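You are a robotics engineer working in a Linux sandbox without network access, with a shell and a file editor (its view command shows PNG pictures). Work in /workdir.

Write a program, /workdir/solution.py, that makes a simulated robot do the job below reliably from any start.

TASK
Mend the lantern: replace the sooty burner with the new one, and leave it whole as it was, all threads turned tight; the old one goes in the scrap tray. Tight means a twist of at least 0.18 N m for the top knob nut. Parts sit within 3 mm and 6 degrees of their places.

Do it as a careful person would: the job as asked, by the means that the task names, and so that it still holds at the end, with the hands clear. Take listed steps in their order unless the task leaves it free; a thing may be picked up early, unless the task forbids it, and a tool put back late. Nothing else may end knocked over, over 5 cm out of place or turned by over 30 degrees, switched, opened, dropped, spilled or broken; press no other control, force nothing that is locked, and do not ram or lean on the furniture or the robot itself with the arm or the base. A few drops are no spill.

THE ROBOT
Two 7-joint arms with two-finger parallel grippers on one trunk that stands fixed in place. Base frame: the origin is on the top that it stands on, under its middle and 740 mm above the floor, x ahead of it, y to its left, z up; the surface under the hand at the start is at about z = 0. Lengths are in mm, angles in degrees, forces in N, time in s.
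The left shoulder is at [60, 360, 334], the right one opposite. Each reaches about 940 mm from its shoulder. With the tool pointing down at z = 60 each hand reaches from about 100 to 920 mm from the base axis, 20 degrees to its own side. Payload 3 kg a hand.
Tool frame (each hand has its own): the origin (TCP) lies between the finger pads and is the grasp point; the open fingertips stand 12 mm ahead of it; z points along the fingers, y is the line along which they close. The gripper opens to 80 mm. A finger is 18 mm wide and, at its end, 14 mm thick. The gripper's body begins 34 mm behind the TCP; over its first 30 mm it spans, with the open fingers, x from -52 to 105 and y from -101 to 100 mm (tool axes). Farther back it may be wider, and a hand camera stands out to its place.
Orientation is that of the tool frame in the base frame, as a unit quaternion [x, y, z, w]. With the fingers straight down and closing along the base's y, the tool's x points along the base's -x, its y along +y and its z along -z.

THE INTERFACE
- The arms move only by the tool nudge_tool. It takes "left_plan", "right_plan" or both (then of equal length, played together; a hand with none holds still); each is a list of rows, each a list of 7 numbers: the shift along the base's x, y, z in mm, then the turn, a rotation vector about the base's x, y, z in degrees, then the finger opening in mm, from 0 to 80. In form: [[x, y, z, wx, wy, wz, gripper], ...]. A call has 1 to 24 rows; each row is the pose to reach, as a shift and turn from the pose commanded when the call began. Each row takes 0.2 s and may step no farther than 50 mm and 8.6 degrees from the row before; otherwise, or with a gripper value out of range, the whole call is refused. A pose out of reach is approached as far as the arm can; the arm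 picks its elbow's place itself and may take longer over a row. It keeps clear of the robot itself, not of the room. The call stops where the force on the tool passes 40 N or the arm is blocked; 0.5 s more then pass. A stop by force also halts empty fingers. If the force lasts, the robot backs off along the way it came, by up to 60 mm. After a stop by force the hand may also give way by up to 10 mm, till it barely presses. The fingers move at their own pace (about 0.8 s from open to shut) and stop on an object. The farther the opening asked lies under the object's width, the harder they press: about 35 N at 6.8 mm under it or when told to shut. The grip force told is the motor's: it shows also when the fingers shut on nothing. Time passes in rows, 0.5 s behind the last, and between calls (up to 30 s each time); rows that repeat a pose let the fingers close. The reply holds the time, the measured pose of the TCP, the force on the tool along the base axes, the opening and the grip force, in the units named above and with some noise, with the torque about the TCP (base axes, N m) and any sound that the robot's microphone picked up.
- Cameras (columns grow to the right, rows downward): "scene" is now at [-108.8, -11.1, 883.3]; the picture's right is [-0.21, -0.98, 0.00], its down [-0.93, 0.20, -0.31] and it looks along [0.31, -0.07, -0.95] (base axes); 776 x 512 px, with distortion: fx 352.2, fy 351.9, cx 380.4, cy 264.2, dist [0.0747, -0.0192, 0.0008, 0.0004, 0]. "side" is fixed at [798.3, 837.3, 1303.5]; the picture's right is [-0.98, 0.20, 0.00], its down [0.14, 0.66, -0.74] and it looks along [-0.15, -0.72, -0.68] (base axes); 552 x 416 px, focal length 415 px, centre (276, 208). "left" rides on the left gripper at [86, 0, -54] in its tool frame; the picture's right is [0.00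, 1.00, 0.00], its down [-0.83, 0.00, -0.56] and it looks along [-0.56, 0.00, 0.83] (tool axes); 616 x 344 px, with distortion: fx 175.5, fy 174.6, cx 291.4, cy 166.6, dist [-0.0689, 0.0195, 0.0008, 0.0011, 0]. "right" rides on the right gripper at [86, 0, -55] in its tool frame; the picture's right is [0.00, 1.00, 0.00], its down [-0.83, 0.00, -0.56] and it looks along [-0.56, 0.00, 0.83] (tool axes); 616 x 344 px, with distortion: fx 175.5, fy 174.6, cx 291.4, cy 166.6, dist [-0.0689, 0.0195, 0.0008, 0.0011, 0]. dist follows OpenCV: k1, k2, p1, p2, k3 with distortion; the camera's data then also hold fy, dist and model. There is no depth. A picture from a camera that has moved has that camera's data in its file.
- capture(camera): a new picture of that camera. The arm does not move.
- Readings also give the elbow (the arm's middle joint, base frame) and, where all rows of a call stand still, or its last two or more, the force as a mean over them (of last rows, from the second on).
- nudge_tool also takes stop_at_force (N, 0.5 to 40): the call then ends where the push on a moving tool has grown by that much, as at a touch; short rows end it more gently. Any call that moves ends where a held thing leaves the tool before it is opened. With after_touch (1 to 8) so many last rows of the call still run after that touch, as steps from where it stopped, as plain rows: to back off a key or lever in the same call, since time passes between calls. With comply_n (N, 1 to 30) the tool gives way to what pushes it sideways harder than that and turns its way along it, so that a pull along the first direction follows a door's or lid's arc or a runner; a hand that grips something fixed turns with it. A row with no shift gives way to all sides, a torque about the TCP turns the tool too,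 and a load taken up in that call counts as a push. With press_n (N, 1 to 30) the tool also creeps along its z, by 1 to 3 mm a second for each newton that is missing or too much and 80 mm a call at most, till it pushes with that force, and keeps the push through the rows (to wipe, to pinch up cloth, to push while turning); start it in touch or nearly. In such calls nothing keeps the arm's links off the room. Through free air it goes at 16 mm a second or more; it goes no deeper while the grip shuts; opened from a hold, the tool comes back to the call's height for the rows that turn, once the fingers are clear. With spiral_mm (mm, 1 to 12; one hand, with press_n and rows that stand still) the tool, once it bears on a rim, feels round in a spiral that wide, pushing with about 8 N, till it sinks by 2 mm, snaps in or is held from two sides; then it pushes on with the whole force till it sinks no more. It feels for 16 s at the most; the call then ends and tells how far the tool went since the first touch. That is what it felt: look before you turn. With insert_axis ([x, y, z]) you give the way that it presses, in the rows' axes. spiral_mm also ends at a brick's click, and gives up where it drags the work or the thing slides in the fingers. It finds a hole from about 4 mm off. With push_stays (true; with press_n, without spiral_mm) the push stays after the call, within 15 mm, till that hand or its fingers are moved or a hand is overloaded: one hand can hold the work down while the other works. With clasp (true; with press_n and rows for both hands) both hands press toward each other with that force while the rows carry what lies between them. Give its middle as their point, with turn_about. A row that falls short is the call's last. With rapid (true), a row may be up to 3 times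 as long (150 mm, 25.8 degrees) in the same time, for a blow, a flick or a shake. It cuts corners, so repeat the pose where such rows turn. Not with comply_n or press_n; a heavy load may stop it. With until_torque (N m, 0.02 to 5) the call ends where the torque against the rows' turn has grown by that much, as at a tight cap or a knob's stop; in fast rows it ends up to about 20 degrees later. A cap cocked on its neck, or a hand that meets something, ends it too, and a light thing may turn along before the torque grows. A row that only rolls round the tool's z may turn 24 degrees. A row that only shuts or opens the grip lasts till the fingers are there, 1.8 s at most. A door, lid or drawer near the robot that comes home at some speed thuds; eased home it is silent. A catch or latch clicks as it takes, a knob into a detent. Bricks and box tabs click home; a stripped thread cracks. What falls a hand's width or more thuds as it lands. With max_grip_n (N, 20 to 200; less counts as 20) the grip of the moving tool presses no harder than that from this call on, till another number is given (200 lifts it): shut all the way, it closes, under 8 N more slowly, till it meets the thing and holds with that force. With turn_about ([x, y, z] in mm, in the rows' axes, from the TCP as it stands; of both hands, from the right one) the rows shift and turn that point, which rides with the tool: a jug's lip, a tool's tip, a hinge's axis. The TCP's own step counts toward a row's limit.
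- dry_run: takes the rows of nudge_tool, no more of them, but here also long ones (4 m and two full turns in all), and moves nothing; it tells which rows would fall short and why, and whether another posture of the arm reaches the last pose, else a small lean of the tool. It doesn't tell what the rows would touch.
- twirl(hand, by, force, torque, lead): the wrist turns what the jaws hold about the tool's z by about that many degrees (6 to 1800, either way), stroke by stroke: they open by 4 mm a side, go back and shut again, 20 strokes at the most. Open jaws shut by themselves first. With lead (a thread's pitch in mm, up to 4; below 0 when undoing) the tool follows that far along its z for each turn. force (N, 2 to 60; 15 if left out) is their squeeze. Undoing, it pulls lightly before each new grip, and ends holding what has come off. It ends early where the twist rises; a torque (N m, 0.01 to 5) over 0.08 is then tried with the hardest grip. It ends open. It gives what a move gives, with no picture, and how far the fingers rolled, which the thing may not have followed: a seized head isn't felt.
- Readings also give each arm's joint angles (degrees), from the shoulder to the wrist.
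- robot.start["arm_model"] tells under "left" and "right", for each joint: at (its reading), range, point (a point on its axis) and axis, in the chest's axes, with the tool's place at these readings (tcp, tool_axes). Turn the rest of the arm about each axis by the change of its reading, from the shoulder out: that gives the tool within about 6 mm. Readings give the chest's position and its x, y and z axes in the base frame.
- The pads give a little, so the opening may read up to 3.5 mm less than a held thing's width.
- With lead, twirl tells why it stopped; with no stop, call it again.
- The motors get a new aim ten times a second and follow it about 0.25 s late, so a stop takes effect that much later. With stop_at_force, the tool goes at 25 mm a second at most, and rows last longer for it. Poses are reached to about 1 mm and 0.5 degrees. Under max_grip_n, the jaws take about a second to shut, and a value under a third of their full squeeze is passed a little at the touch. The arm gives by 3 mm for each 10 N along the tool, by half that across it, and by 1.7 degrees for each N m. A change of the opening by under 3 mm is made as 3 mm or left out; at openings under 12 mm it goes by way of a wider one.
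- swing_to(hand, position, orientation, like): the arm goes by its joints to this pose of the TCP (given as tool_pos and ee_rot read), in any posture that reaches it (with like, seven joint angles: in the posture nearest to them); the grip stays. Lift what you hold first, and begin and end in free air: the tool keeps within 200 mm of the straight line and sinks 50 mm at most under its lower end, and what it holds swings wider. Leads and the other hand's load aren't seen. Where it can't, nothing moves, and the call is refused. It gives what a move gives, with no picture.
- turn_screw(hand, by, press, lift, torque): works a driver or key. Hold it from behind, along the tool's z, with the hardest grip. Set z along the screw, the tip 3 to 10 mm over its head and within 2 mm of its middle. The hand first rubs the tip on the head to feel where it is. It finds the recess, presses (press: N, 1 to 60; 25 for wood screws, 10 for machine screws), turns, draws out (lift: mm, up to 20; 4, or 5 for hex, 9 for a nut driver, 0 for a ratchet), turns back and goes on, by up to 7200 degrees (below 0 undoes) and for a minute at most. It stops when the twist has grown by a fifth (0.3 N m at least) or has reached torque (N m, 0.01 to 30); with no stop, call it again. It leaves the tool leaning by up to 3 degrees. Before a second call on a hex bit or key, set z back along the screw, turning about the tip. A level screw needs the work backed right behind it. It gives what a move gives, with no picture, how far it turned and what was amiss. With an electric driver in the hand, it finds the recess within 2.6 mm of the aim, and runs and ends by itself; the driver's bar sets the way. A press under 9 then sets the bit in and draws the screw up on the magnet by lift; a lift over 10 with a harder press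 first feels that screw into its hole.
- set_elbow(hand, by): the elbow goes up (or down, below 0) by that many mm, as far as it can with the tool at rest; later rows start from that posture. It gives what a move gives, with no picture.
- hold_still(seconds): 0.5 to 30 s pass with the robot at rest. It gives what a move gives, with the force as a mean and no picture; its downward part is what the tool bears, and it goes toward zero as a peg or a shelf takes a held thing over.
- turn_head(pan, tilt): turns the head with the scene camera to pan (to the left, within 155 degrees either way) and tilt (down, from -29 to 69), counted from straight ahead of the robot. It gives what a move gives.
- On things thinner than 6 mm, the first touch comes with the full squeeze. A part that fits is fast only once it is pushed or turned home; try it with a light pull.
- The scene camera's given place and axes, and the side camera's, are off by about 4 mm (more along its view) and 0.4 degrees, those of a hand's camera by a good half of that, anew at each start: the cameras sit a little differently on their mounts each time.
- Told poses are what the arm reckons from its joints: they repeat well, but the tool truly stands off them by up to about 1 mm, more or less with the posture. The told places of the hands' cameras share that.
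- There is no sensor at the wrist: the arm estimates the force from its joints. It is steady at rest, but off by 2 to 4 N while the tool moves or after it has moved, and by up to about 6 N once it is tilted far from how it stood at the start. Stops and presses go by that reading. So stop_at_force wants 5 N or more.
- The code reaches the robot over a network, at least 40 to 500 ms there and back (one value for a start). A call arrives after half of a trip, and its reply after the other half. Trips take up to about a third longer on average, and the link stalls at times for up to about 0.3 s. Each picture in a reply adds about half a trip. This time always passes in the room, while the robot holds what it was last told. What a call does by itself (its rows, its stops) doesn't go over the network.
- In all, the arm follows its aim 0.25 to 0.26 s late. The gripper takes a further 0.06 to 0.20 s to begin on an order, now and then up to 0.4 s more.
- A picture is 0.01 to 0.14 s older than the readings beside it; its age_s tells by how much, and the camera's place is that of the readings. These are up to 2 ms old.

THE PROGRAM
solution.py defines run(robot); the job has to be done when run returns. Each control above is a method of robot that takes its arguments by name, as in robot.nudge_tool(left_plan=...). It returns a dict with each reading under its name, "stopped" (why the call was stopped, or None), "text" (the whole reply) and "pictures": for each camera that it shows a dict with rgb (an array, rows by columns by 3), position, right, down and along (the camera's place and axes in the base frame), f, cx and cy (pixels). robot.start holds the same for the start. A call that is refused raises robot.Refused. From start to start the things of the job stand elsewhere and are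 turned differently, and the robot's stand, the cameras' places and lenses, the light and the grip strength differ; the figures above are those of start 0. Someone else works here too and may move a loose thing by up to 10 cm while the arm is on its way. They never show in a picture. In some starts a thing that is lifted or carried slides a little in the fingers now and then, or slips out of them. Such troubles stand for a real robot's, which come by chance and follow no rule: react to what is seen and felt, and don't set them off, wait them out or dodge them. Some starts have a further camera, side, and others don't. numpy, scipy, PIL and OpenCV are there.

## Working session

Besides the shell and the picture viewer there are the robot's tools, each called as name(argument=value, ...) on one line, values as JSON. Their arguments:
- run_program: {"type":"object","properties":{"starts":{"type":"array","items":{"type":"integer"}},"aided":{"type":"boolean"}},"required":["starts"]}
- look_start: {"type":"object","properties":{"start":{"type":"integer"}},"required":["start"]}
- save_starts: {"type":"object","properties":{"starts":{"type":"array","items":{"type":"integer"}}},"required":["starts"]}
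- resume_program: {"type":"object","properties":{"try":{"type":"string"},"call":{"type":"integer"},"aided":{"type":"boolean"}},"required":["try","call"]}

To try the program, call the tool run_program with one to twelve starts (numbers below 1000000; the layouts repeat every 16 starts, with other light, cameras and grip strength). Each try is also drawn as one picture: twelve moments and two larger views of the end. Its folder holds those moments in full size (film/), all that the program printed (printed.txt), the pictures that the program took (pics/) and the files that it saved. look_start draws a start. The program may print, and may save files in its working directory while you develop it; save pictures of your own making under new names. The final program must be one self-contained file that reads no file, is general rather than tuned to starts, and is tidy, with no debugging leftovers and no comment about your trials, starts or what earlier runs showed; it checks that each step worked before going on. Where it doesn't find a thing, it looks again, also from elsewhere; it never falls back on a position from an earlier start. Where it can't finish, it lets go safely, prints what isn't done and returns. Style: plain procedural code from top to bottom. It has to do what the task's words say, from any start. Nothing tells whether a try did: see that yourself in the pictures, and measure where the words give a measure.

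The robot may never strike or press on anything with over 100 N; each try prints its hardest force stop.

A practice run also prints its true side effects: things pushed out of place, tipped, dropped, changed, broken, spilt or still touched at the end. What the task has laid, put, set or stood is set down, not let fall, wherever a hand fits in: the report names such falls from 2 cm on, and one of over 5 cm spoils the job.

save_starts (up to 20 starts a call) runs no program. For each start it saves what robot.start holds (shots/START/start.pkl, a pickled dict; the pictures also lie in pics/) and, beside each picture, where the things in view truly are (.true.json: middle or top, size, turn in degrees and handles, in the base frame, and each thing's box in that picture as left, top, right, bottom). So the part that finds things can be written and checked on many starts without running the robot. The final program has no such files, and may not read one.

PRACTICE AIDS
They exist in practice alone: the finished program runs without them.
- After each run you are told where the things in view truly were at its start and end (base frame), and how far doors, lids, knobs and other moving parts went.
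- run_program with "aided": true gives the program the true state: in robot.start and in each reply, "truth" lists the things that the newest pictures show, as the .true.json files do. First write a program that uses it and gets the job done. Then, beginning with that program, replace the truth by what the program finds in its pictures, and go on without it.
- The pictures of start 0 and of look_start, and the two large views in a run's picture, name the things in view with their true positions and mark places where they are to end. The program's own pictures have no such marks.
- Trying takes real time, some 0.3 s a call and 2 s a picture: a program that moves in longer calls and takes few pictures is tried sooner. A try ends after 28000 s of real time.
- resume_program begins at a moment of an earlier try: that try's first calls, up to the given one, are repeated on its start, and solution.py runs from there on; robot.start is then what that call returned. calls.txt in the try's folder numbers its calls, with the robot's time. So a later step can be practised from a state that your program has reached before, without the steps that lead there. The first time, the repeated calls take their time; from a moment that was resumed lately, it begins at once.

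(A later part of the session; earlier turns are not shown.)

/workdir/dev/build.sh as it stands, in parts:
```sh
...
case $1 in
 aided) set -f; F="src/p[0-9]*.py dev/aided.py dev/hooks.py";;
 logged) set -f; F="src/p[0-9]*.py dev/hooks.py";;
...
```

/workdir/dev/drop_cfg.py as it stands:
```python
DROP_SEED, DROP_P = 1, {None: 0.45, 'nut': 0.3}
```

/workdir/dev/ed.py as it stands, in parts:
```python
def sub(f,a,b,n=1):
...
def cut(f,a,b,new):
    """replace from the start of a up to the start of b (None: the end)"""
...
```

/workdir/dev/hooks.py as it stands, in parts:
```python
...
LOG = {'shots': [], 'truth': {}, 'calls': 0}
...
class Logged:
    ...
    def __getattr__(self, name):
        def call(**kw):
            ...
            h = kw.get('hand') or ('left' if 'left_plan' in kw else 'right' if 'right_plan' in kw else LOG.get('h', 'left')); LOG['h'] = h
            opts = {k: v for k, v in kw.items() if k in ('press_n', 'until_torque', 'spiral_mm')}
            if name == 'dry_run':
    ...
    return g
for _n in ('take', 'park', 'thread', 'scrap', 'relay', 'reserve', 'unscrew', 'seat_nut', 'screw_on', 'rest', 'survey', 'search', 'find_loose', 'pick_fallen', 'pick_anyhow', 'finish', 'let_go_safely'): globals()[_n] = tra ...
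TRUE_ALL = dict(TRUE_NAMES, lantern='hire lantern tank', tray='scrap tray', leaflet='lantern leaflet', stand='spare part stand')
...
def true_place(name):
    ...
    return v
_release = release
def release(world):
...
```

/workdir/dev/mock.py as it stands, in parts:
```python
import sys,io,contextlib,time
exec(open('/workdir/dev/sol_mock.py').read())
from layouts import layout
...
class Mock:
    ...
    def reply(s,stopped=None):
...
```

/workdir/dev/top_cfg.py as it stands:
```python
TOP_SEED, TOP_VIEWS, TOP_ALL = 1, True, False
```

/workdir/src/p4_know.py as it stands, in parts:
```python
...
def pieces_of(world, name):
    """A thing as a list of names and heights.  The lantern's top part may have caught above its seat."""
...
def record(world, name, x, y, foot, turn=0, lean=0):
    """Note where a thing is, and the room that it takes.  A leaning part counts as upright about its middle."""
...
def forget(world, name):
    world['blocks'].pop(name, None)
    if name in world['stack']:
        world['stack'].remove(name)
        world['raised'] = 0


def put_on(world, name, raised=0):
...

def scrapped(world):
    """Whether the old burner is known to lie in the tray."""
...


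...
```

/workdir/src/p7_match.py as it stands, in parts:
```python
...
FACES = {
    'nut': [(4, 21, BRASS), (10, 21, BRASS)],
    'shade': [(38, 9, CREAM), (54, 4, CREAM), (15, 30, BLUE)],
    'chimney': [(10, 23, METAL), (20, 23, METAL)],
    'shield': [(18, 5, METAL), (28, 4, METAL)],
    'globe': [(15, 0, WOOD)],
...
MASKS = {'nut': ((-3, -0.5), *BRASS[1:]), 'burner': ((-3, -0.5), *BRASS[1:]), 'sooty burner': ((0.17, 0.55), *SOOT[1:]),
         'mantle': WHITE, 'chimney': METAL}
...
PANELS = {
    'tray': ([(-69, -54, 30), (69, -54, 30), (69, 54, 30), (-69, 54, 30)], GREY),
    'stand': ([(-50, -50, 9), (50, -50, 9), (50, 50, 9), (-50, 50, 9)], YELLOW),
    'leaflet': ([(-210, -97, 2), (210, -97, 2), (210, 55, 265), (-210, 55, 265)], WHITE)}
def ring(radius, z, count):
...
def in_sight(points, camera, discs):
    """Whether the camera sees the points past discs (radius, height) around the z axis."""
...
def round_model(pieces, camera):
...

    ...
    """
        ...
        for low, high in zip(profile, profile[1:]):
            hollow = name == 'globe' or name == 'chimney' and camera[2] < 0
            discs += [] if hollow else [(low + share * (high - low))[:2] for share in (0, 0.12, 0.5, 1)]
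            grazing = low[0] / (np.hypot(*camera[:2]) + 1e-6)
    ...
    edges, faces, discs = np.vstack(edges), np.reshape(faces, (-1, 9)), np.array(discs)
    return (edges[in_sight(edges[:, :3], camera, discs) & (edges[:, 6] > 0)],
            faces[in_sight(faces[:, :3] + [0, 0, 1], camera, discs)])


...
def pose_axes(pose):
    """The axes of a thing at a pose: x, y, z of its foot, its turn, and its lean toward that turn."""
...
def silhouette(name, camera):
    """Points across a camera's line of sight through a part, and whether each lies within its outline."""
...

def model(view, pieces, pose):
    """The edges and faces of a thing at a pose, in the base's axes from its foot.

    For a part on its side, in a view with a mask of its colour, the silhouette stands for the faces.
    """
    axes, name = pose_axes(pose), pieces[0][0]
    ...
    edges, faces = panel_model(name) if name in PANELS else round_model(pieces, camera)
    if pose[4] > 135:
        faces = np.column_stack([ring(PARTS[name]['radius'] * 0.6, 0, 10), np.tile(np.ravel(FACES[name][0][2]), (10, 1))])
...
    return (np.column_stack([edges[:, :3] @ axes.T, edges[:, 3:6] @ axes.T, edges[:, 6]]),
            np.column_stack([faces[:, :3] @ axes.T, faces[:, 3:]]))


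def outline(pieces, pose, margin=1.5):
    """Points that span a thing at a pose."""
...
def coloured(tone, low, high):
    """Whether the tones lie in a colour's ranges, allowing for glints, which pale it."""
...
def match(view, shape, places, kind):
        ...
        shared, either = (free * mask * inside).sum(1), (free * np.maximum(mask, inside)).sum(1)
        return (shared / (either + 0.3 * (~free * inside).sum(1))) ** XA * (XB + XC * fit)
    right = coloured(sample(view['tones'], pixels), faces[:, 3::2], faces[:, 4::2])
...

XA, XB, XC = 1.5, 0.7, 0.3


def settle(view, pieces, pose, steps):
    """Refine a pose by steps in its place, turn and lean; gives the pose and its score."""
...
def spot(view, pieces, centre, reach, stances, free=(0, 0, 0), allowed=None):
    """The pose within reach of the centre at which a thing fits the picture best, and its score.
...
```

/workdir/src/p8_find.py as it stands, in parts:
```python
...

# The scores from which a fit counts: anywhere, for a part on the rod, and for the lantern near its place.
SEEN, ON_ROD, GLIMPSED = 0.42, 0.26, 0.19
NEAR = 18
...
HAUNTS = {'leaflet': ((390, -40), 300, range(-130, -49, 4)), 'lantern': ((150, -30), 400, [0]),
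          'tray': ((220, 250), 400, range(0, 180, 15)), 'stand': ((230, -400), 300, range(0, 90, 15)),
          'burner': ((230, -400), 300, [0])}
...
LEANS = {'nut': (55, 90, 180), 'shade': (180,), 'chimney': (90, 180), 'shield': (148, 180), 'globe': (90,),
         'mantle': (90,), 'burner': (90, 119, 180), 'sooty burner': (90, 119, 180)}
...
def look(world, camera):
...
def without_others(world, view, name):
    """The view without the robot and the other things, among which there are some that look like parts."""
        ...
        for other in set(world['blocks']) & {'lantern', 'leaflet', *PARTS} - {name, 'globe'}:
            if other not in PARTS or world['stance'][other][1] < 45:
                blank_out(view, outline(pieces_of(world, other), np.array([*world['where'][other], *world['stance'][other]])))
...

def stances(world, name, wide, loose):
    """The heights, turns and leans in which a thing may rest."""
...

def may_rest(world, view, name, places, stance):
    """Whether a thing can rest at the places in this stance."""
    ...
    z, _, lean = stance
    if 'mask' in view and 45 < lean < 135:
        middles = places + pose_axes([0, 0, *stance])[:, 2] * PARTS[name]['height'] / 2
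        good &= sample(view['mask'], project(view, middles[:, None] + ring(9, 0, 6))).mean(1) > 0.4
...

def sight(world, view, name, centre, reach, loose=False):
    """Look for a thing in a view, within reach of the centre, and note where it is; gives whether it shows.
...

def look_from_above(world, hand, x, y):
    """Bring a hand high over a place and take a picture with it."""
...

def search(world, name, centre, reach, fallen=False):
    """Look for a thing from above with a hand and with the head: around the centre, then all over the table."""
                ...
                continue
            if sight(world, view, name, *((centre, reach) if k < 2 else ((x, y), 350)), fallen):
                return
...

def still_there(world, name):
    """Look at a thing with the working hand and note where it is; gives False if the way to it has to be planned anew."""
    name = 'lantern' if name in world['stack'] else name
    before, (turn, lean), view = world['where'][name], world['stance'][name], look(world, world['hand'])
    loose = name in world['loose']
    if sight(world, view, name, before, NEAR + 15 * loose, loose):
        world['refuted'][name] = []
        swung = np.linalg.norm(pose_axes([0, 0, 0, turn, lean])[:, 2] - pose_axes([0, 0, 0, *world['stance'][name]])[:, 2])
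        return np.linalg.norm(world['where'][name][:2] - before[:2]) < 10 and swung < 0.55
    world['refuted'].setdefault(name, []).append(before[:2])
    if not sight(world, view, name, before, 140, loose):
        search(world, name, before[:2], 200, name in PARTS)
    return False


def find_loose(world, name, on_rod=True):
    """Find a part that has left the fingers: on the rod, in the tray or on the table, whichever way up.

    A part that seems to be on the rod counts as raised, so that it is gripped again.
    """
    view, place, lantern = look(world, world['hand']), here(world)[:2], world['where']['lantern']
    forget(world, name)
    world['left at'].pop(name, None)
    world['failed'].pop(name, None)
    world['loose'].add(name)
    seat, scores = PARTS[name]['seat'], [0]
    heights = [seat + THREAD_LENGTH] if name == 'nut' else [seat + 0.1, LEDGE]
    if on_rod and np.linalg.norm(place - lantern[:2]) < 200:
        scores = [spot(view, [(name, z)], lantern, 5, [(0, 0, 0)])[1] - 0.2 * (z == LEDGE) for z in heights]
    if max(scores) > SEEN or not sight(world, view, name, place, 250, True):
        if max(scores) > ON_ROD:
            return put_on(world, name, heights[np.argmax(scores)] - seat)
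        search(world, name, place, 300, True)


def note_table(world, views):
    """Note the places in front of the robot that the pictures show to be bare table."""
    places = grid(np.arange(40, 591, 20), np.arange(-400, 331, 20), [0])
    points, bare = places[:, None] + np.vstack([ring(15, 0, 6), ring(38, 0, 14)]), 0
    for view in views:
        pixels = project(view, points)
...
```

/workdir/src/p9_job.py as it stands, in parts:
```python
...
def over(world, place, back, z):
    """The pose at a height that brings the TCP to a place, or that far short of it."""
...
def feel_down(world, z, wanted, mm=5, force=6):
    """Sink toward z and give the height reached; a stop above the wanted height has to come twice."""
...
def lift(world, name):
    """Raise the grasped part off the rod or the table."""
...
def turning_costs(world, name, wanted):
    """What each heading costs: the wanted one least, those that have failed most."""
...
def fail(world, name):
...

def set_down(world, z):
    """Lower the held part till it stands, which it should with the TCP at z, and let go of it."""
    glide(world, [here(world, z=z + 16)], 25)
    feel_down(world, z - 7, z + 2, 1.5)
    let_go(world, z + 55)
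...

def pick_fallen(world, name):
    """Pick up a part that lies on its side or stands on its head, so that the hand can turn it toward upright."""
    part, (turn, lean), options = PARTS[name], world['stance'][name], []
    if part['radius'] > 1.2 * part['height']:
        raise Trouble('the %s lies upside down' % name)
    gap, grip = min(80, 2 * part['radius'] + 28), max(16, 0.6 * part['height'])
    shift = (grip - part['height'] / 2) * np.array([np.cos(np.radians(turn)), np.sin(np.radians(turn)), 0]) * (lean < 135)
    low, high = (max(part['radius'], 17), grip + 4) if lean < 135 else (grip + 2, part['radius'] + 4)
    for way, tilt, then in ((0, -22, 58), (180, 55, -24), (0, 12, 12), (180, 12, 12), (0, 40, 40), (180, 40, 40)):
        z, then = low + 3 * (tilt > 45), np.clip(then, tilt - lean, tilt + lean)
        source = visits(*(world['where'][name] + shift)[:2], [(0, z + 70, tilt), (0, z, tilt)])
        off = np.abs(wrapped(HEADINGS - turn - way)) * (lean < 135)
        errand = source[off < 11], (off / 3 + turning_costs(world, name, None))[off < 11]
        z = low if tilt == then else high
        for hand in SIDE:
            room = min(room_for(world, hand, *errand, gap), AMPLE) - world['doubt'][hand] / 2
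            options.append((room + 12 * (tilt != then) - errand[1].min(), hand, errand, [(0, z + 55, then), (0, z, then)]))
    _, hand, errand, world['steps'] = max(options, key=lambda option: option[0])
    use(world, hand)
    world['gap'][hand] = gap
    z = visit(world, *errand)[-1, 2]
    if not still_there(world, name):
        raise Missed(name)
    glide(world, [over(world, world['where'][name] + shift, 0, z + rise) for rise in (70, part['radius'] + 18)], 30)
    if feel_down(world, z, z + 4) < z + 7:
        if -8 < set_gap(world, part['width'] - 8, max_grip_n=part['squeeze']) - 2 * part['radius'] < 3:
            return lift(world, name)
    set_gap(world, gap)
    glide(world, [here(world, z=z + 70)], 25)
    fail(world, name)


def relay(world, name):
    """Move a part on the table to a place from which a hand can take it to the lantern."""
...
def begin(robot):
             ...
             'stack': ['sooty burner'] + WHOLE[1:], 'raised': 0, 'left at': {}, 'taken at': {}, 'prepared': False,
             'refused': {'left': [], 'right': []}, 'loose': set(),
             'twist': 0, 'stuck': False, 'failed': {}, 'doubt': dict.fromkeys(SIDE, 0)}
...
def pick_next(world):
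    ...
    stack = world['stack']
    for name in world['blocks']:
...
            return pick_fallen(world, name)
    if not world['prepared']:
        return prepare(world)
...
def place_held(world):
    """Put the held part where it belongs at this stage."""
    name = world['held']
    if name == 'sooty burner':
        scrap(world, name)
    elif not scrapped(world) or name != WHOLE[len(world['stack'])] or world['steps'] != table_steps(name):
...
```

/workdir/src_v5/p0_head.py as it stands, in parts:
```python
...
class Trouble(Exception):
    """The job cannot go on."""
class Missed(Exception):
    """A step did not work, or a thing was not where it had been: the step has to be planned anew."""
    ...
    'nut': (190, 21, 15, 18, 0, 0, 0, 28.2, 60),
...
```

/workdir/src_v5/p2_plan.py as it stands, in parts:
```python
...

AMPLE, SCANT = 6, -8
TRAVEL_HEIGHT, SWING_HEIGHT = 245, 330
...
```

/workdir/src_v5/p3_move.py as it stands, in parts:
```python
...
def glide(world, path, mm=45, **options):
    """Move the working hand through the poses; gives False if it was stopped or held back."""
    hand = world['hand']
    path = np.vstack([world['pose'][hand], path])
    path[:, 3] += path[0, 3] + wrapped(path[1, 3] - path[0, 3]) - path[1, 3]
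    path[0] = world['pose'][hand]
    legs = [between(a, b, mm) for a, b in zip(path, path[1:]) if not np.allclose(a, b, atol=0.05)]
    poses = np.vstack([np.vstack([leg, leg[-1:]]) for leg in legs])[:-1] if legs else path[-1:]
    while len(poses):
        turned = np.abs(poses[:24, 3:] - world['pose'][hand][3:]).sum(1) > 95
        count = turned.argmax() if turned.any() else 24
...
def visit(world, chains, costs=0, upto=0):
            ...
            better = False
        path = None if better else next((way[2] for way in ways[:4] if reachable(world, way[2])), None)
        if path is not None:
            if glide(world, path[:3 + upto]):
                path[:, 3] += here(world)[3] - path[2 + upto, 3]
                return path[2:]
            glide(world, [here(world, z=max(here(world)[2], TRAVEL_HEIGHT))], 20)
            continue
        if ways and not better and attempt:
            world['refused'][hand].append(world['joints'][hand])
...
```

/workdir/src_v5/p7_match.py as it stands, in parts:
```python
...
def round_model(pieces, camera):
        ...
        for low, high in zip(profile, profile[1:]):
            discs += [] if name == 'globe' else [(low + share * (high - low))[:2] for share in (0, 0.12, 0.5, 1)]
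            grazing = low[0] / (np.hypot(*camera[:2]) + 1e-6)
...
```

```bash
cd /workdir; python3 - <<'E'
import sys; sys.path.insert(0,'/workdir/dev')
from ed import *
f='src/p7_match.py'
sub(f,"""            hollow = name == 'globe' or name == 'chimney' and camera[2] < 0
            discs += [] if hollow else [""","            discs += [] if name == 'globe' else [")
sub(f,"""    return (edges[in_sight(edges[:, :3], camera, discs) & (edges[:, 6] > 0)],
""","""    through_foot = (np.hypot(*edges[:, :2].T) < 5) & (pieces[0][0] == 'chimney')
    return (edges[(in_sight(edges[:, :3], camera, discs) | through_foot) & (edges[:, 6] > 0)],
""")
sub(f,"    For a part on its side, in a view with a mask of its colour, the silhouette stands for the faces.\n",
"    In a view with a mask of the thing's colour, its silhouette stands for the faces.\n")
sub(f,"""    if pose[4] > 135:
        faces = np.column_stack([ring(PARTS[name]['radius'] * 0.6, 0, 10), np.tile(np.ravel(FACES[name][0][2]), (10, 1))])
    faces = silhouette(name, camera) if 'mask' in view and (45 < pose[4] < 135 or name != 'chimney') else faces
""","""    if masked(view, pose[4]):
        faces = silhouette(name, camera)
    elif pose[4] > 135:
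        foot = ring(0.6 * PARTS[name]['radius'], 0, 10)
        faces = np.column_stack([foot, np.tile(np.ravel(FACES[name][0][2]), (len(foot), 1))])
""")
sub(f,"def model(view","""def with_mask(view, name, close=False):
    \"\"\"The view with a mask of the part's colour.  It serves for the part on its side, and from close by for any lean.\"\"\"
    if name not in MASKS:
        return view
    mask = coloured(view['tones'], *np.array(MASKS[name]).T).astype(np.float32)
    return dict(view, mask=mask, leans=(0, 180) if close and name != 'chimney' else (45, 135))


def masked(view, lean):
    return 'mask' in view and view['leans'][0] <= lean <= view['leans'][1]


def model(view""")
sub(f,"** XA * (XB + XC * fit)","** 1.5 * (0.7 + 0.3 * fit)")
sub(f,"XA, XB, XC = 1.5, 0.7, 0.3\n\n\n","")
f='src/p8_find.py'
sub(f,"    if 'mask' in view and 45 < lean < 135:\n","    if masked(view, lean):\n")
sub(f,"# The scores from which a fit counts: anywhere, for a part on the rod, and for the lantern near its place.\nSEEN, ON_ROD, GLIMPSED = 0.42, 0.26, 0.19",
"# The scores from which a fit counts: anywhere, for a loose part, for a part on the rod, for the lantern near its place.\nSEEN, SUSPECTED, ON_ROD, GLIMPSED = 0.42, 0.32, 0.26, 0.19")
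cut(f,"def stances","def may_rest",'''def resting_height(name, lean):
    """The height of the middle of a part's foot, where the part rests on the table at this lean."""
    return -outline([(name, 0)], np.array([0, 0, 0, 0, lean]), 0)[:, 2].min()


def stances(world, name, wide, loose):
    """The heights, turns and leans in which a thing may rest."""
    if name not in PARTS:
        return [(0, turn, 0) for turn in (HAUNTS[name][2] if wide else world['stance'][name][:1])]
    if fallen(world, name) and not loose:
        return [(resting_height(name, world['stance'][name][1]), *world['stance'][name])]
    found = [(0, 0, 0), (TRAY_FLOOR, 0, 0)]
    if 'stand' in world['where']:
        found += [(STAND_TOP, 0, 0)] + [(STAND_TOP - 2, world['stance']['stand'][0] + 90 * k, 25) for k in range(4)]
    for lean in LEANS[name] if loose else ():
        found += [(resting_height(name, lean), turn, lean) for turn in range(0, 360, 20 if lean < 180 else 360)]
    return found


''')
cut(f,"def sight(","def look_from_above",'''def refined(view, pieces, pose):
    """A leaning part's pose with its turn and lean refined as well, and its score."""
    return settle(view, pieces, pose, [1, 1, 0, 8, 4 * (pose[4] < 45)])


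def record_pose(world, name, pose):
    half = np.array([0, 0, PARTS[name]['height'] / 2 if name in PARTS else 0])
    record(world, name, *(pose[:3] + pose_axes(pose) @ half - half), *pose[3:])


def sight(world, view, name, centre, reach, loose=False):
    """Look for a thing in a view, within reach of the centre, and note where it is; gives whether it shows.

    A loose part may lie any way up, and has to be inspected afterward.
    """
    wide, pieces = reach > 2 * NEAR, pieces_of(world, name)
    free = (0, 0, 0) if name not in PANELS else (0, 1.5 if name == 'leaflet' or not wide else 7, 0)
    view = with_mask(without_others(world, view, name) if wide else view, name)
    pose, score = spot(view, pieces, centre, reach, stances(world, name, wide, loose), free,
                       partial(may_rest, world, view, name))
    if score > 0.2 and 0 < pose[4] < 180:
        pose, score = refined(view, pieces, pose)
    if score < (GLIMPSED if name == 'lantern' and not wide else SUSPECTED if loose or fallen(world, name) else SEEN):
        return False
    record_pose(world, name, pose)
    world['loose'] |= {name} if loose else set()
    return True


''')
sub(f,"def search(world, name, centre, reach, fallen=False):","def search(world, name, centre, reach, loose=False):")
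sub(f,"((x, y), 350)), fallen):","((x, y), 350)), loose):")
cut(f,"def still_there","def note_table",'''def still_there(world, name):
    """Look at a thing with the working hand and note where it is; gives False if the way to it has to be planned anew."""
    name = 'lantern' if name in world['stack'] else name
    before, view = world['where'][name], look(world, world['hand'])
    if sight(world, view, name, before, 2 * NEAR if fallen(world, name) else NEAR):
        world['refuted'][name] = []
        return np.linalg.norm(world['where'][name][:2] - before[:2]) < 10
    world['refuted'].setdefault(name, []).append(before[:2])
    if not sight(world, view, name, before, 140, fallen(world, name)):
        search(world, name, before[:2], 200, name in PARTS)
    return False


def close_views(world, name):
    """Two pictures of a part on the table, from near by and from different sides."""
    (x, y, _), top, views = world['where'][name], world['blocks'][name][0, 6], []
    steps = [(0, top + 60, 5), (-30, top + 75, 20), (40, top + 85, 25), (0, top + 125, 10), (0, TRAVEL_HEIGHT, 10)]
    chains = np.vstack([visits(x, y, [step], HEADINGS[::2]) for step in steps])
    costs = (chains[:, 0, 2] - top - 60) / 14 + world['dice'].uniform(0, 2, len(chains))
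    use(world, best_hand(world, 60, (chains, costs))[0])
    world['gap'][world['hand']] = 60
    for _ in range(2):
        visit(world, chains, costs)
        views.append(with_mask(look(world, world['hand']), name, close=True))
        costs = costs + 20 * (np.abs(wrapped(chains[:, 0, 3] - here(world)[3])) < 60)
    return views


def inspect(world, name):
    """Find out how a loose part rests, by the pose that fits two close views best."""
    views, pieces, options = close_views(world, name), [(name, 0)], [(0, None)]
    place, possible = world['where'][name][:2], stances(world, name, False, True)
    for view in views:
        for lean in {stance[2] for stance in possible}:
            pose = spot(view, pieces, place, 2 * NEAR, [stance for stance in possible if stance[2] == lean],
                        allowed=partial(may_rest, world, view, name))[0]
            if pose is not None:
                pose = refined(view, pieces, pose)[0] if 0 < lean < 180 else pose
                score = np.mean([settle(other, pieces, pose, [0.3, 0.3, 0, 0, 0])[1] for other in views])
                options.append((score + 0.02 * (lean == 0), pose))
    score, pose = max(options, key=lambda option: option[0])
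    if score < SUSPECTED:
        world['refuted'].setdefault(name, []).extend([place] * 2)
        search(world, name, place, 300, True)
        raise Missed(name)
    record_pose(world, name, pose)
    world['loose'].remove(name)


def find_loose(world, name, on_rod=True):
    """Find a part that has left the fingers: on the rod, in the tray or on the table, whichever way up.

    A part that seems to be on the rod counts as raised, so that it is gripped again.
    """
    view, place, lantern = look(world, world['hand']), here(world)[:2], world['where']['lantern']
    forget(world, name)
    world['left at'].pop(name, None)
    world['failed'].pop(name, None)
    seat, scores = PARTS[name]['seat'], [0]
    heights = [seat + THREAD_LENGTH] if name == 'nut' else [seat + 0.1, LEDGE]
    if on_rod and np.linalg.norm(place - lantern[:2]) < 200:
        scores = [spot(view, [(name, z)], lantern, 5, [(0, 0, 0)])[1] - 0.2 * (z == LEDGE) for z in heights]
    if max(scores) > SEEN or not sight(world, view, name, place, 250, True):
        if max(scores) > ON_ROD:
            return put_on(world, name, heights[np.argmax(scores)] - seat)
        search(world, name, place, 300, True)


''')
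sub(f,"if other not in PARTS or world['stance'][other][1] < 45:","if not fallen(world, other):")
f='src/p4_know.py'
sub(f,"    world['blocks'].pop(name, None)\n","    world['blocks'].pop(name, None)\n    world['stance'][name] = 0, 0\n")
sub(f,"def scrapped","def fallen(world, name):\n    return world['stance'].get(name, (0, 0))[1] > 45\n\n\ndef scrapped")
f='src/p9_job.py'
cut(f,"def pick_fallen","def relay",'''def pick_fallen(world, name):
    """Pick up a part that lies on its side or stands on its head, so that the hand can tilt it toward upright."""
    part, (turn, lean), options = PARTS[name], world['stance'][name], []
    if part['radius'] > 1.2 * part['height']:
        raise Trouble('the %s lies upside down' % name)
    gap, grip = min(80, 2 * part['radius'] + 28), part['height'] * (0.4 if 'burner' in name else 0.62)
    shift = (grip - part['height'] / 2) * pose_axes([0, 0, 0, turn, lean])[:, 2]
    low, high = max(17, part['radius'] * (lean < 135)), max(22, np.hypot(part['radius'], grip) - 2)
    for way, tilt, then in ((0, -22, 58), (0, -8, 58), (0, 8, 58), (180, 55, -24), (180, 42, -24), (180, 28, -24)):
        z, then = max(low, 20 * (tilt > 45)), np.clip(then, tilt - lean, tilt + lean)
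        source = visits(*(world['where'][name] + shift)[:2], [(0, z + 70, tilt), (0, z, tilt)])
        off = np.abs(wrapped(HEADINGS - turn - way)) * (lean < 135)
        errand = source[off < 13], (off / 3 + turning_costs(world, name, None))[off < 13]
        for hand in SIDE:
            room = min(room_for(world, hand, *errand, gap), AMPLE) - world['doubt'][hand] / 2
            options.append((room + abs(then - tilt) / 6 - errand[1].min(), hand, errand, then))
    _, hand, errand, then = max(options, key=lambda option: option[0])
    use(world, hand)
    world['gap'][hand], world['steps'] = gap, [(0, high + 55, then), (0, high, then)]
    z = visit(world, *errand)[-1, 2]
    if not still_there(world, name):
        raise Missed(name)
    world['loose'].add(name)
    glide(world, [over(world, world['where'][name] + shift, 0, z + rise) for rise in (70, part['radius'] + 18)], 30)
    if feel_down(world, z, z + 4) < z + 7:
        if -8 < set_gap(world, part['width'] - 8, max_grip_n=part['squeeze']) - 2 * part['radius'] < 3:
            return lift(world, name)
    set_gap(world, gap)
    glide(world, [here(world, z=z + 70)], 25)
    fail(world, name)


''')
sub(f,"""    set_down(world, z)
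    still_there(world, name)
""","""    set_down(world, z)
    if name not in world['loose']:
        still_there(world, name)
""")
sub(f,"""    for name in world['blocks']:
        if name in PARTS and world['stance'][name][1] > 45 and not (name == 'sooty burner' and scrapped(world)):
            return pick_fallen(world, name)
""","""    for name in [name for name in PARTS if name not in stack and not (name == 'sooty burner' and scrapped(world))]:
        if name in world['loose']:
            return inspect(world, name)
        if fallen(world, name):
            return pick_fallen(world, name)
""")
sub(f,"'loose': set(),","'loose': set(), 'tight': False,")
f='src/p3_move.py'
sub(f,"""    name = world['held']
    if name and world['reply'][world['hand'] + '_finger_gap'] < PARTS[name]['width'] - 5:
""","""    name, reply = world['held'], world['reply']
    if name and (reply[world['hand'] + '_finger_gap'] < PARTS[name]['width'] - 5 or 'left the tool' in reply['text']):
""")
sub(f,"""    \"\"\"Move the working hand through the poses; gives False if it was stopped or held back.\"\"\"
    hand = world['hand']
    path = np.vstack([world['pose'][hand], path])
""","""    \"\"\"Move the working hand through the poses; gives False if it was stopped or held back.

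    Where there is little room, the hand goes down slowly and stops at a touch.
    \"\"\"
    hand = world['hand']
    path = np.vstack([world['pose'][hand], path])
    if world['tight'] and path[-1, 2] < min(path[:, 2].max() - 5, TRAVEL_HEIGHT - 5):
        options.setdefault('stop_at_force', 12)
""")
sub(f,"""        path = None if better else next((way[2] for way in ways[:4] if reachable(world, way[2])), None)
        if path is not None:
            if glide(world, path[:3 + upto]):
                path[:, 3] += here(world)[3] - path[2 + upto, 3]
                return path[2:]
            glide(world, [here(world, z=max(here(world)[2], TRAVEL_HEIGHT))], 20)
            continue
""","""        way = None if better else next((way for way in ways[:4] if reachable(world, way[2])), None)
        if way:
            world['tight'], path = way[1] < 0, way[2]
            if glide(world, path[:3 + upto]):
                path[:, 3] += here(world)[3] - path[2 + upto, 3]
                return path[2:]
            glide(world, [here(world, z=max(here(world)[2], TRAVEL_HEIGHT))], 20)
            costs = costs + 20 * (np.abs(wrapped(chains[:, 0] - path[2])).max(1) < 18)
            continue
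""")
sub('src/p2_plan.py',"AMPLE, SCANT = 6, -8","AMPLE, SCANT = 6, -5")
f='dev/hooks.py'
sub(f,"'pick_fallen', ","'pick_fallen', 'inspect', ")
sub(f,"_release = release","""_inspect = inspect
def inspect(world, name):
    _inspect(world, name); p = true_place(name); t = LOG.get('T', {}).get(TRUE_ALL[name]) or {}
    print('    INSPECT', name, world['where'][name], np.array(world['stance'][name], float), 'err', None if p is None else world['where'][name] - p, 'T', t.get('tilt'), t.get('yaw'))
_release = release""")
sub(f,"opts = {k: v for k, v in kw.items() if k in ('press_n', 'until_torque', 'spiral_mm')}","opts = {k: v for k, v in kw.items() if k in ('press_n', 'until_torque', 'spiral_mm') or (k, v) == ('stop_at_force', 12)}")
E
grep -n "upto" src/*.py dev/*.py | grep -v "^dev/sol"; cat dev/aided.py; cat dev/mock.py | sed -n 1,100p
```

```text
src/p3_move.py:166:def visit(world, chains, costs=0, upto=0):
src/p3_move.py:167:    """Take the working hand to the best of the chains, as far as its pose number upto; gives that chain."""
src/p3_move.py:182:            if glide(world, path[:3 + upto]):
src/p3_move.py:183:                path[:, 3] += here(world)[3] - path[2 + upto, 3]
dev/topple.py:10:    chain = visit(world, *spot_visits(x, y, c, [(0, low + 60, tilt), (0, low + 50, other), (0, low, other)], HEADINGS[::3]), upto=2)

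# ================================================================ development only: truth in place of vision
TRUE = {'nut': 'top knob nut', 'shade': 'lantern shade', 'chimney': 'slotted chimney', 'shield': 'heat shield', 'globe': 'lantern globe',
        'mantle': 'gauze mantle', 'sooty burner': 'sooty burner', 'burner': 'burner', 'lantern': 'hire lantern tank', 'tray': 'scrap tray',
        'leaflet': 'lantern leaflet', 'stand': 'spare part stand'}
def truth_of(reply): return {t['name']: t for t in reply.get('truth', [])}
def note_mounts(world): pass
def view_of(world, camera, picture): return {'T': truth_of(world['robot'].start), 'place': np.zeros(3)}
def look(world, camera):
    T = truth_of(world['robot'].capture(camera=camera))
    if world['held'] and camera == world['hand']:
        t = T[TRUE[world['held']]]; world['offset'] = np.array([*t['centre'][:2], t['foot_top_z'][0]]) - tool(world, camera)[0]
    return {'T': T, 'place': np.zeros(3)}
def spot(view, pieces, centre, reach, stances):
    t = view['T'][TRUE[pieces[0][0]]]
    return None, float(np.linalg.norm(np.array(t['centre'][:2]) - centre[:2]) < reach and abs(t['foot_top_z'][0] - pieces[0][1]) < 4)
def sight(world, view, name, centre, reach, fallen=False):
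    t = view['T'].get(TRUE[name])
    if t is None: return False
    c = np.array(t.get('centre', t.get('top'))); lean = t.get('tilt', 0) if name in PARTS else 0
    if np.linalg.norm(c[:2] - centre[:2]) > reach or (lean > 45 and not fallen): return False
    record(world, name, c[0], c[1], c[2] - PARTS[name]['height'] / 2 if name in PARTS else 0, t['yaw'], lean); return True
def note_table(world, views):
    x, y = (g.ravel() for g in np.mgrid[40:591:20, -400:331:20]); a = np.radians(world['stance']['leaflet'][0]); c = world['where']['leaflet']
    uv = lambda x, y: ((x - c[0]) * np.cos(a) + (y - c[1]) * np.sin(a), (y - c[1]) * np.cos(a) - (x - c[0]) * np.sin(a))
    (u, v), (u0, v0) = uv(x, y), uv(-108, -11); s = (55 - v0) / (v - v0); hidden = (v > 0) & (np.abs(u0 + s * (u - u0)) < 235) & (883 * (1 - s) < 300)
    world['table'] = np.column_stack([x, y])[(x + .63 * y < 640) & ~hidden]
import sys,io,contextlib,time
exec(open('/workdir/dev/sol_mock.py').read())
from layouts import layout
exec(open('/workdir/dev/why.py').read())
def SAVE(*a): pass
class Mock:
    class Refused(Exception): pass
    def __init__(s,i,seed=0):
        st,T=layout(i); s.T=T; s.q={h:np.array(st[h+'_joint angles'],float) for h in SIDE}; s.t=0; s.gap=dict.fromkeys(SIDE,80.); s.held=None
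        s.rng=r=np.random.default_rng(seed+100*i); j=lambda a:r.uniform(-a,a,2) if seed else 0
        s.L=np.array(T['hire lantern tank']['centre'][:2])+j(20); s.P={n:np.array([*s.L,p['seat']],float) for n,p in PARTS.items()}
        b=T['burner']['centre']; s.P['burner']=np.array([*(b[:2]+np.zeros(2)+j(0)),b[2]-12.]); s.thread=2190.; s.tz=0
        f=T['lantern leaflet']; f['centre']=[*(np.array(f['centre'][:2])+j(15)),133]
        s.aim={h:s.fk(h) for h in SIDE}; s.worst=(99,''); s.swings=0; s.start=dict(s.reply(),pictures={'scene':None})
    def fk(s,h):
        A,O=link_frames(h,s.q[h][None]); return O[0,8],A[0,8]
    def truth(s):
        out=[{'name':'hire lantern tank','centre':[*s.L,99],'yaw':0,'tilt':0,'foot_top_z':[0,198]}]+[s.T[n] for n in ('scrap tray','lantern leaflet','spare part stand') if n in s.T]
        for n,p in s.P.items(): out.append({'name':TRUE[n],'centre':[p[0],p[1],p[2]+PARTS[n]['height']/2],'yaw':0,'tilt':0,'foot_top_z':[p[2],p[2]+PARTS[n]['height']]})
        return out
    def reply(s,stopped=None):
        r={'time_s':s.t,'stopped':stopped,'text':'','truth':s.truth(),'pictures':{}}
        for h in SIDE:
            p,A=s.fk(h); r.update({h+'_tool_pos':p,h+'_ee_rot':Rotation.from_matrix(A).as_quat(),h+'_joint angles':s.q[h].copy(),h+'_finger_gap':s.gap[h],h+'_wrist_force':[0,0,0],h+'_torque':[0,0,s.tz]})
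        return r
    def capture(s,camera): s.t+=.5; return s.reply()
    def hold_still(s,seconds): s.t+=seconds; return s.reply()
    def dry_run(s,**k): s.t+=.3; return {'text':'ok'}
    def check(s,h):
        w=dict(LOG['world'],joints=s.q)
        if w['blocks']:
            v=slack(w,h,s.q[h][None],s.gap[h])[0]
            if v<s.worst[0] and s.t>25: s.worst=(round(v),why(w,h,s.q[h],s.gap[h]).split()[0],LOG['calls'])
    def swing_to(s,hand,position,orientation,like):
        s.swings+=1
        for q in np.linspace(s.q[hand],like,15)[1:]: s.q[hand]=q; s.check(hand)
        s.aim[hand]=s.fk(hand); s.t+=3.5
        if s.held: s.P[s.held]=s.fk(hand)[0]+s.off
        return s.reply()
    def support(s,n,xy):
        d=np.linalg.norm(xy-s.L)
        if d<10: return (196 if n=='nut' else PARTS[n]['seat']) if d<1.5 else 198
        t=s.T['scrap tray']; return 4 if np.linalg.norm(xy-t.get('top',t.get('centre'))[:2])<30 else 0
    def nudge_tool(s,left_plan=None,right_plan=None,**k):
        h='left' if left_plan else 'right'; rows=np.array(left_plan or right_plan); assert 1<=len(rows)<=24
        if 'spiral_mm' in k:
            d=s.L-s.P[s.held][:2]; p=s.aim[h][0]+[*d,0]; p[2]=PARTS[s.held]['seat']-s.off[2]; A=s.aim[h][1]
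            pose=np.r_[p,np.degrees(np.arctan2([A[0,1],A[2,0]],[-A[1,1],-A[2,2]]))]
            s.q[h]=track(h,s.q[h][None],pose[None],12)[0][0]; s.aim[h]=(p,A); s.P[s.held]=p+s.off; s.t+=5; return s.reply('sank')
        p0,A0=s.aim[h]; last=np.zeros(7); s.t+=.8
        for row in rows:
            d=row-last; last=row; assert np.linalg.norm(d[:3])<=50,d
            assert np.linalg.norm(d[3:6])<=8.6 or (np.linalg.norm(d[3:5])<.5 and abs(d[5])<=24 and np.linalg.norm(d[:3])<.5),d
            s.t+=max(.2,np.linalg.norm(d[:3])/25 if 'stop_at_force' in k else 0)
            p=p0+row[:3]; A=Rotation.from_rotvec(row[3:6],degrees=True).as_matrix()@A0; stop=None
            on=s.held=='nut' and s.thread>0 and np.linalg.norm(s.P['nut'][:2]-s.L)<2
            if s.held and not on and ('stop_at_force' in k or s.held=='nut') and d[2]<0:
                z=s.support(s.held,(p+s.off)[:2])-s.off[2]
                if p[2]<z-(1 if 'stop_at_force' in k else 0): p[2]=z; stop='force' if 'stop_at_force' in k else None
            pose=np.r_[p,np.degrees(np.arctan2([A[0,1],A[2,0]],[-A[1,1],-A[2,2]]))]
            if s.held=='nut' and np.linalg.norm(s.P['nut'][:2]-s.L)<2 and s.P['nut'][2]<196.6:
                s.thread=max(0,s.thread-d[5]); s.tz=float(np.clip((s.thread-2155)*.01,0,.6)) if d[5]<0 else 0
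                if s.tz>k.get('until_torque',9): stop='torque'
            s.q[h]=track(h,s.q[h][None],pose[None],6)[0][0]; s.aim[h]=(p,A); s.check(h)
            if s.held: s.P[s.held]=p+s.off if not on else np.array([*s.L,196-s.thread/365])
            if s.held and row[6]>s.gap[h]:
                if not on: s.P[s.held][2]=s.support(s.held,s.P[s.held][:2])
                s.held=None; s.tz=0
            if not s.held:
                s.gap[h]=row[6]
                for n,c in s.P.items():
                    if np.linalg.norm(c[:2]-p[:2])<8 and abs(p[2]-c[2]-PARTS[n]['grip'])<(14 if n=='burner' else 3) and row[6]<PARTS[n]['width']: s.held=n; s.gap[h]=PARTS[n]['width']; s.off=c-p
            if stop: return s.reply(stop)
        return s.reply()
if __name__=='__main__':
    seed=int(sys.argv[1])
    for i in map(int,sys.argv[2:]):
        m=Mock(i,seed); buf=io.StringIO(); t0=time.time()
        with contextlib.redirect_stdout(buf): run(m)
        txt=buf.getvalue(); open(f'/tmp/mock{i}.txt','w').write(txt)
        bad=[l for l in txt.split('\n') if 'Not done' in l or 'Error' in l or 'Stopped' in l]; lastop=[l for l in txt.split('\n') if l.startswith('>')][-1]
        print(i,'t',round(m.t),'calls',LOG['calls'],'swings',m.swings,'rests',txt.count('> rest'),'worst',m.worst,'setbacks',txt.count('SETBACK'),'twist',round(m.thread),'cpu',round(time.time()-t0),bad,lastop if bad else '',flush=True)
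```

```bash
cd /workdir; ls; ls src dev; wc -l src/*; cat dev/build.sh; for f in src/*.py; do python3 -m py_compile $f || echo FAIL $f; done
```

```text
__pycache__
dev
pics
runs
shots
solution.py
src
src_v1
src_v2
src_v3
src_v4
src_v5
start0
dev:
__pycache__
aided.py
an1.py
an2.py
an3.py
an4.py
body0.py
build.sh
d1.py
d2.py
d3.py
d4.py
d5.py
data.py
drawarm.py
drop_cfg.py
drops.py
e1.py
e2.py
e3.py
e4.py
ed.py
errs.py
fall.py
hooks.py
kin.py
last.sh
layouts.py
lib0.py
log.txt
mock.py
mont.py
mot0.py
seg.sh
shots.pkl
shots.py
show.sh
sol_mock.py
t1.py
t10.py
t11.py
t12.py
t13.py
t14.py
t2.py
t3.py
t4.py
t5.py
t6.py
t7.py
t8.py
t9.py
thr.py
top_cfg.py
topple.py
v1.py
v10.py
v11.py
v12.py
v13.py
v14.py
v15.py
v16.py
v17.py
v18.py
v19.py
v2.py
v20.py
v3.py
v4.py
v5.py
v6.py
v7.py
v8.py
v9.py
vis0.py
w.py
why.py
x1.py
x2.py
x3.py

src:
p0_head.py
p1_arm.py
p2_plan.py
p3_move.py
p4_know.py
p6_see.py
p7_match.py
p8_find.py
p9_job.py
   53 src/p0_head.py
  191 src/p1_arm.py
  117 src/p2_plan.py
  216 src/p3_move.py
   67 src/p4_know.py
   98 src/p6_see.py
  210 src/p7_match.py
  293 src/p8_find.py
  639 src/p9_job.py
 1884 total
#!/bin/bash
# build.sh aided|logged|final [out]
cd /workdir; OUT=${2:-solution.py}
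case $1 in
 aided) set -f; F="src/p[0-9]*.py dev/aided.py dev/hooks.py";;
 logged) set -f; F="src/p[0-9]*.py dev/hooks.py";;
 drops) set -f; F="src/p[0-9]*.py dev/hooks.py dev/drop_cfg.py dev/drops.py";;
 topple) set -f; F="src/p[0-9]*.py dev/hooks.py dev/top_cfg.py dev/topple.py";;
 final) set -f; F="src/p[0-9]*.py";;
esac
python3 - $OUT $F <<'P'
import sys,glob
parts=[open(f).read().strip('\n') for a in sys.argv[2:] for f in sorted(glob.glob(a))]
open(sys.argv[1],'w').write('\n\n\n'.join(parts)+'\n')
P
python3 -m py_compile $OUT && wc -l $OUT
```

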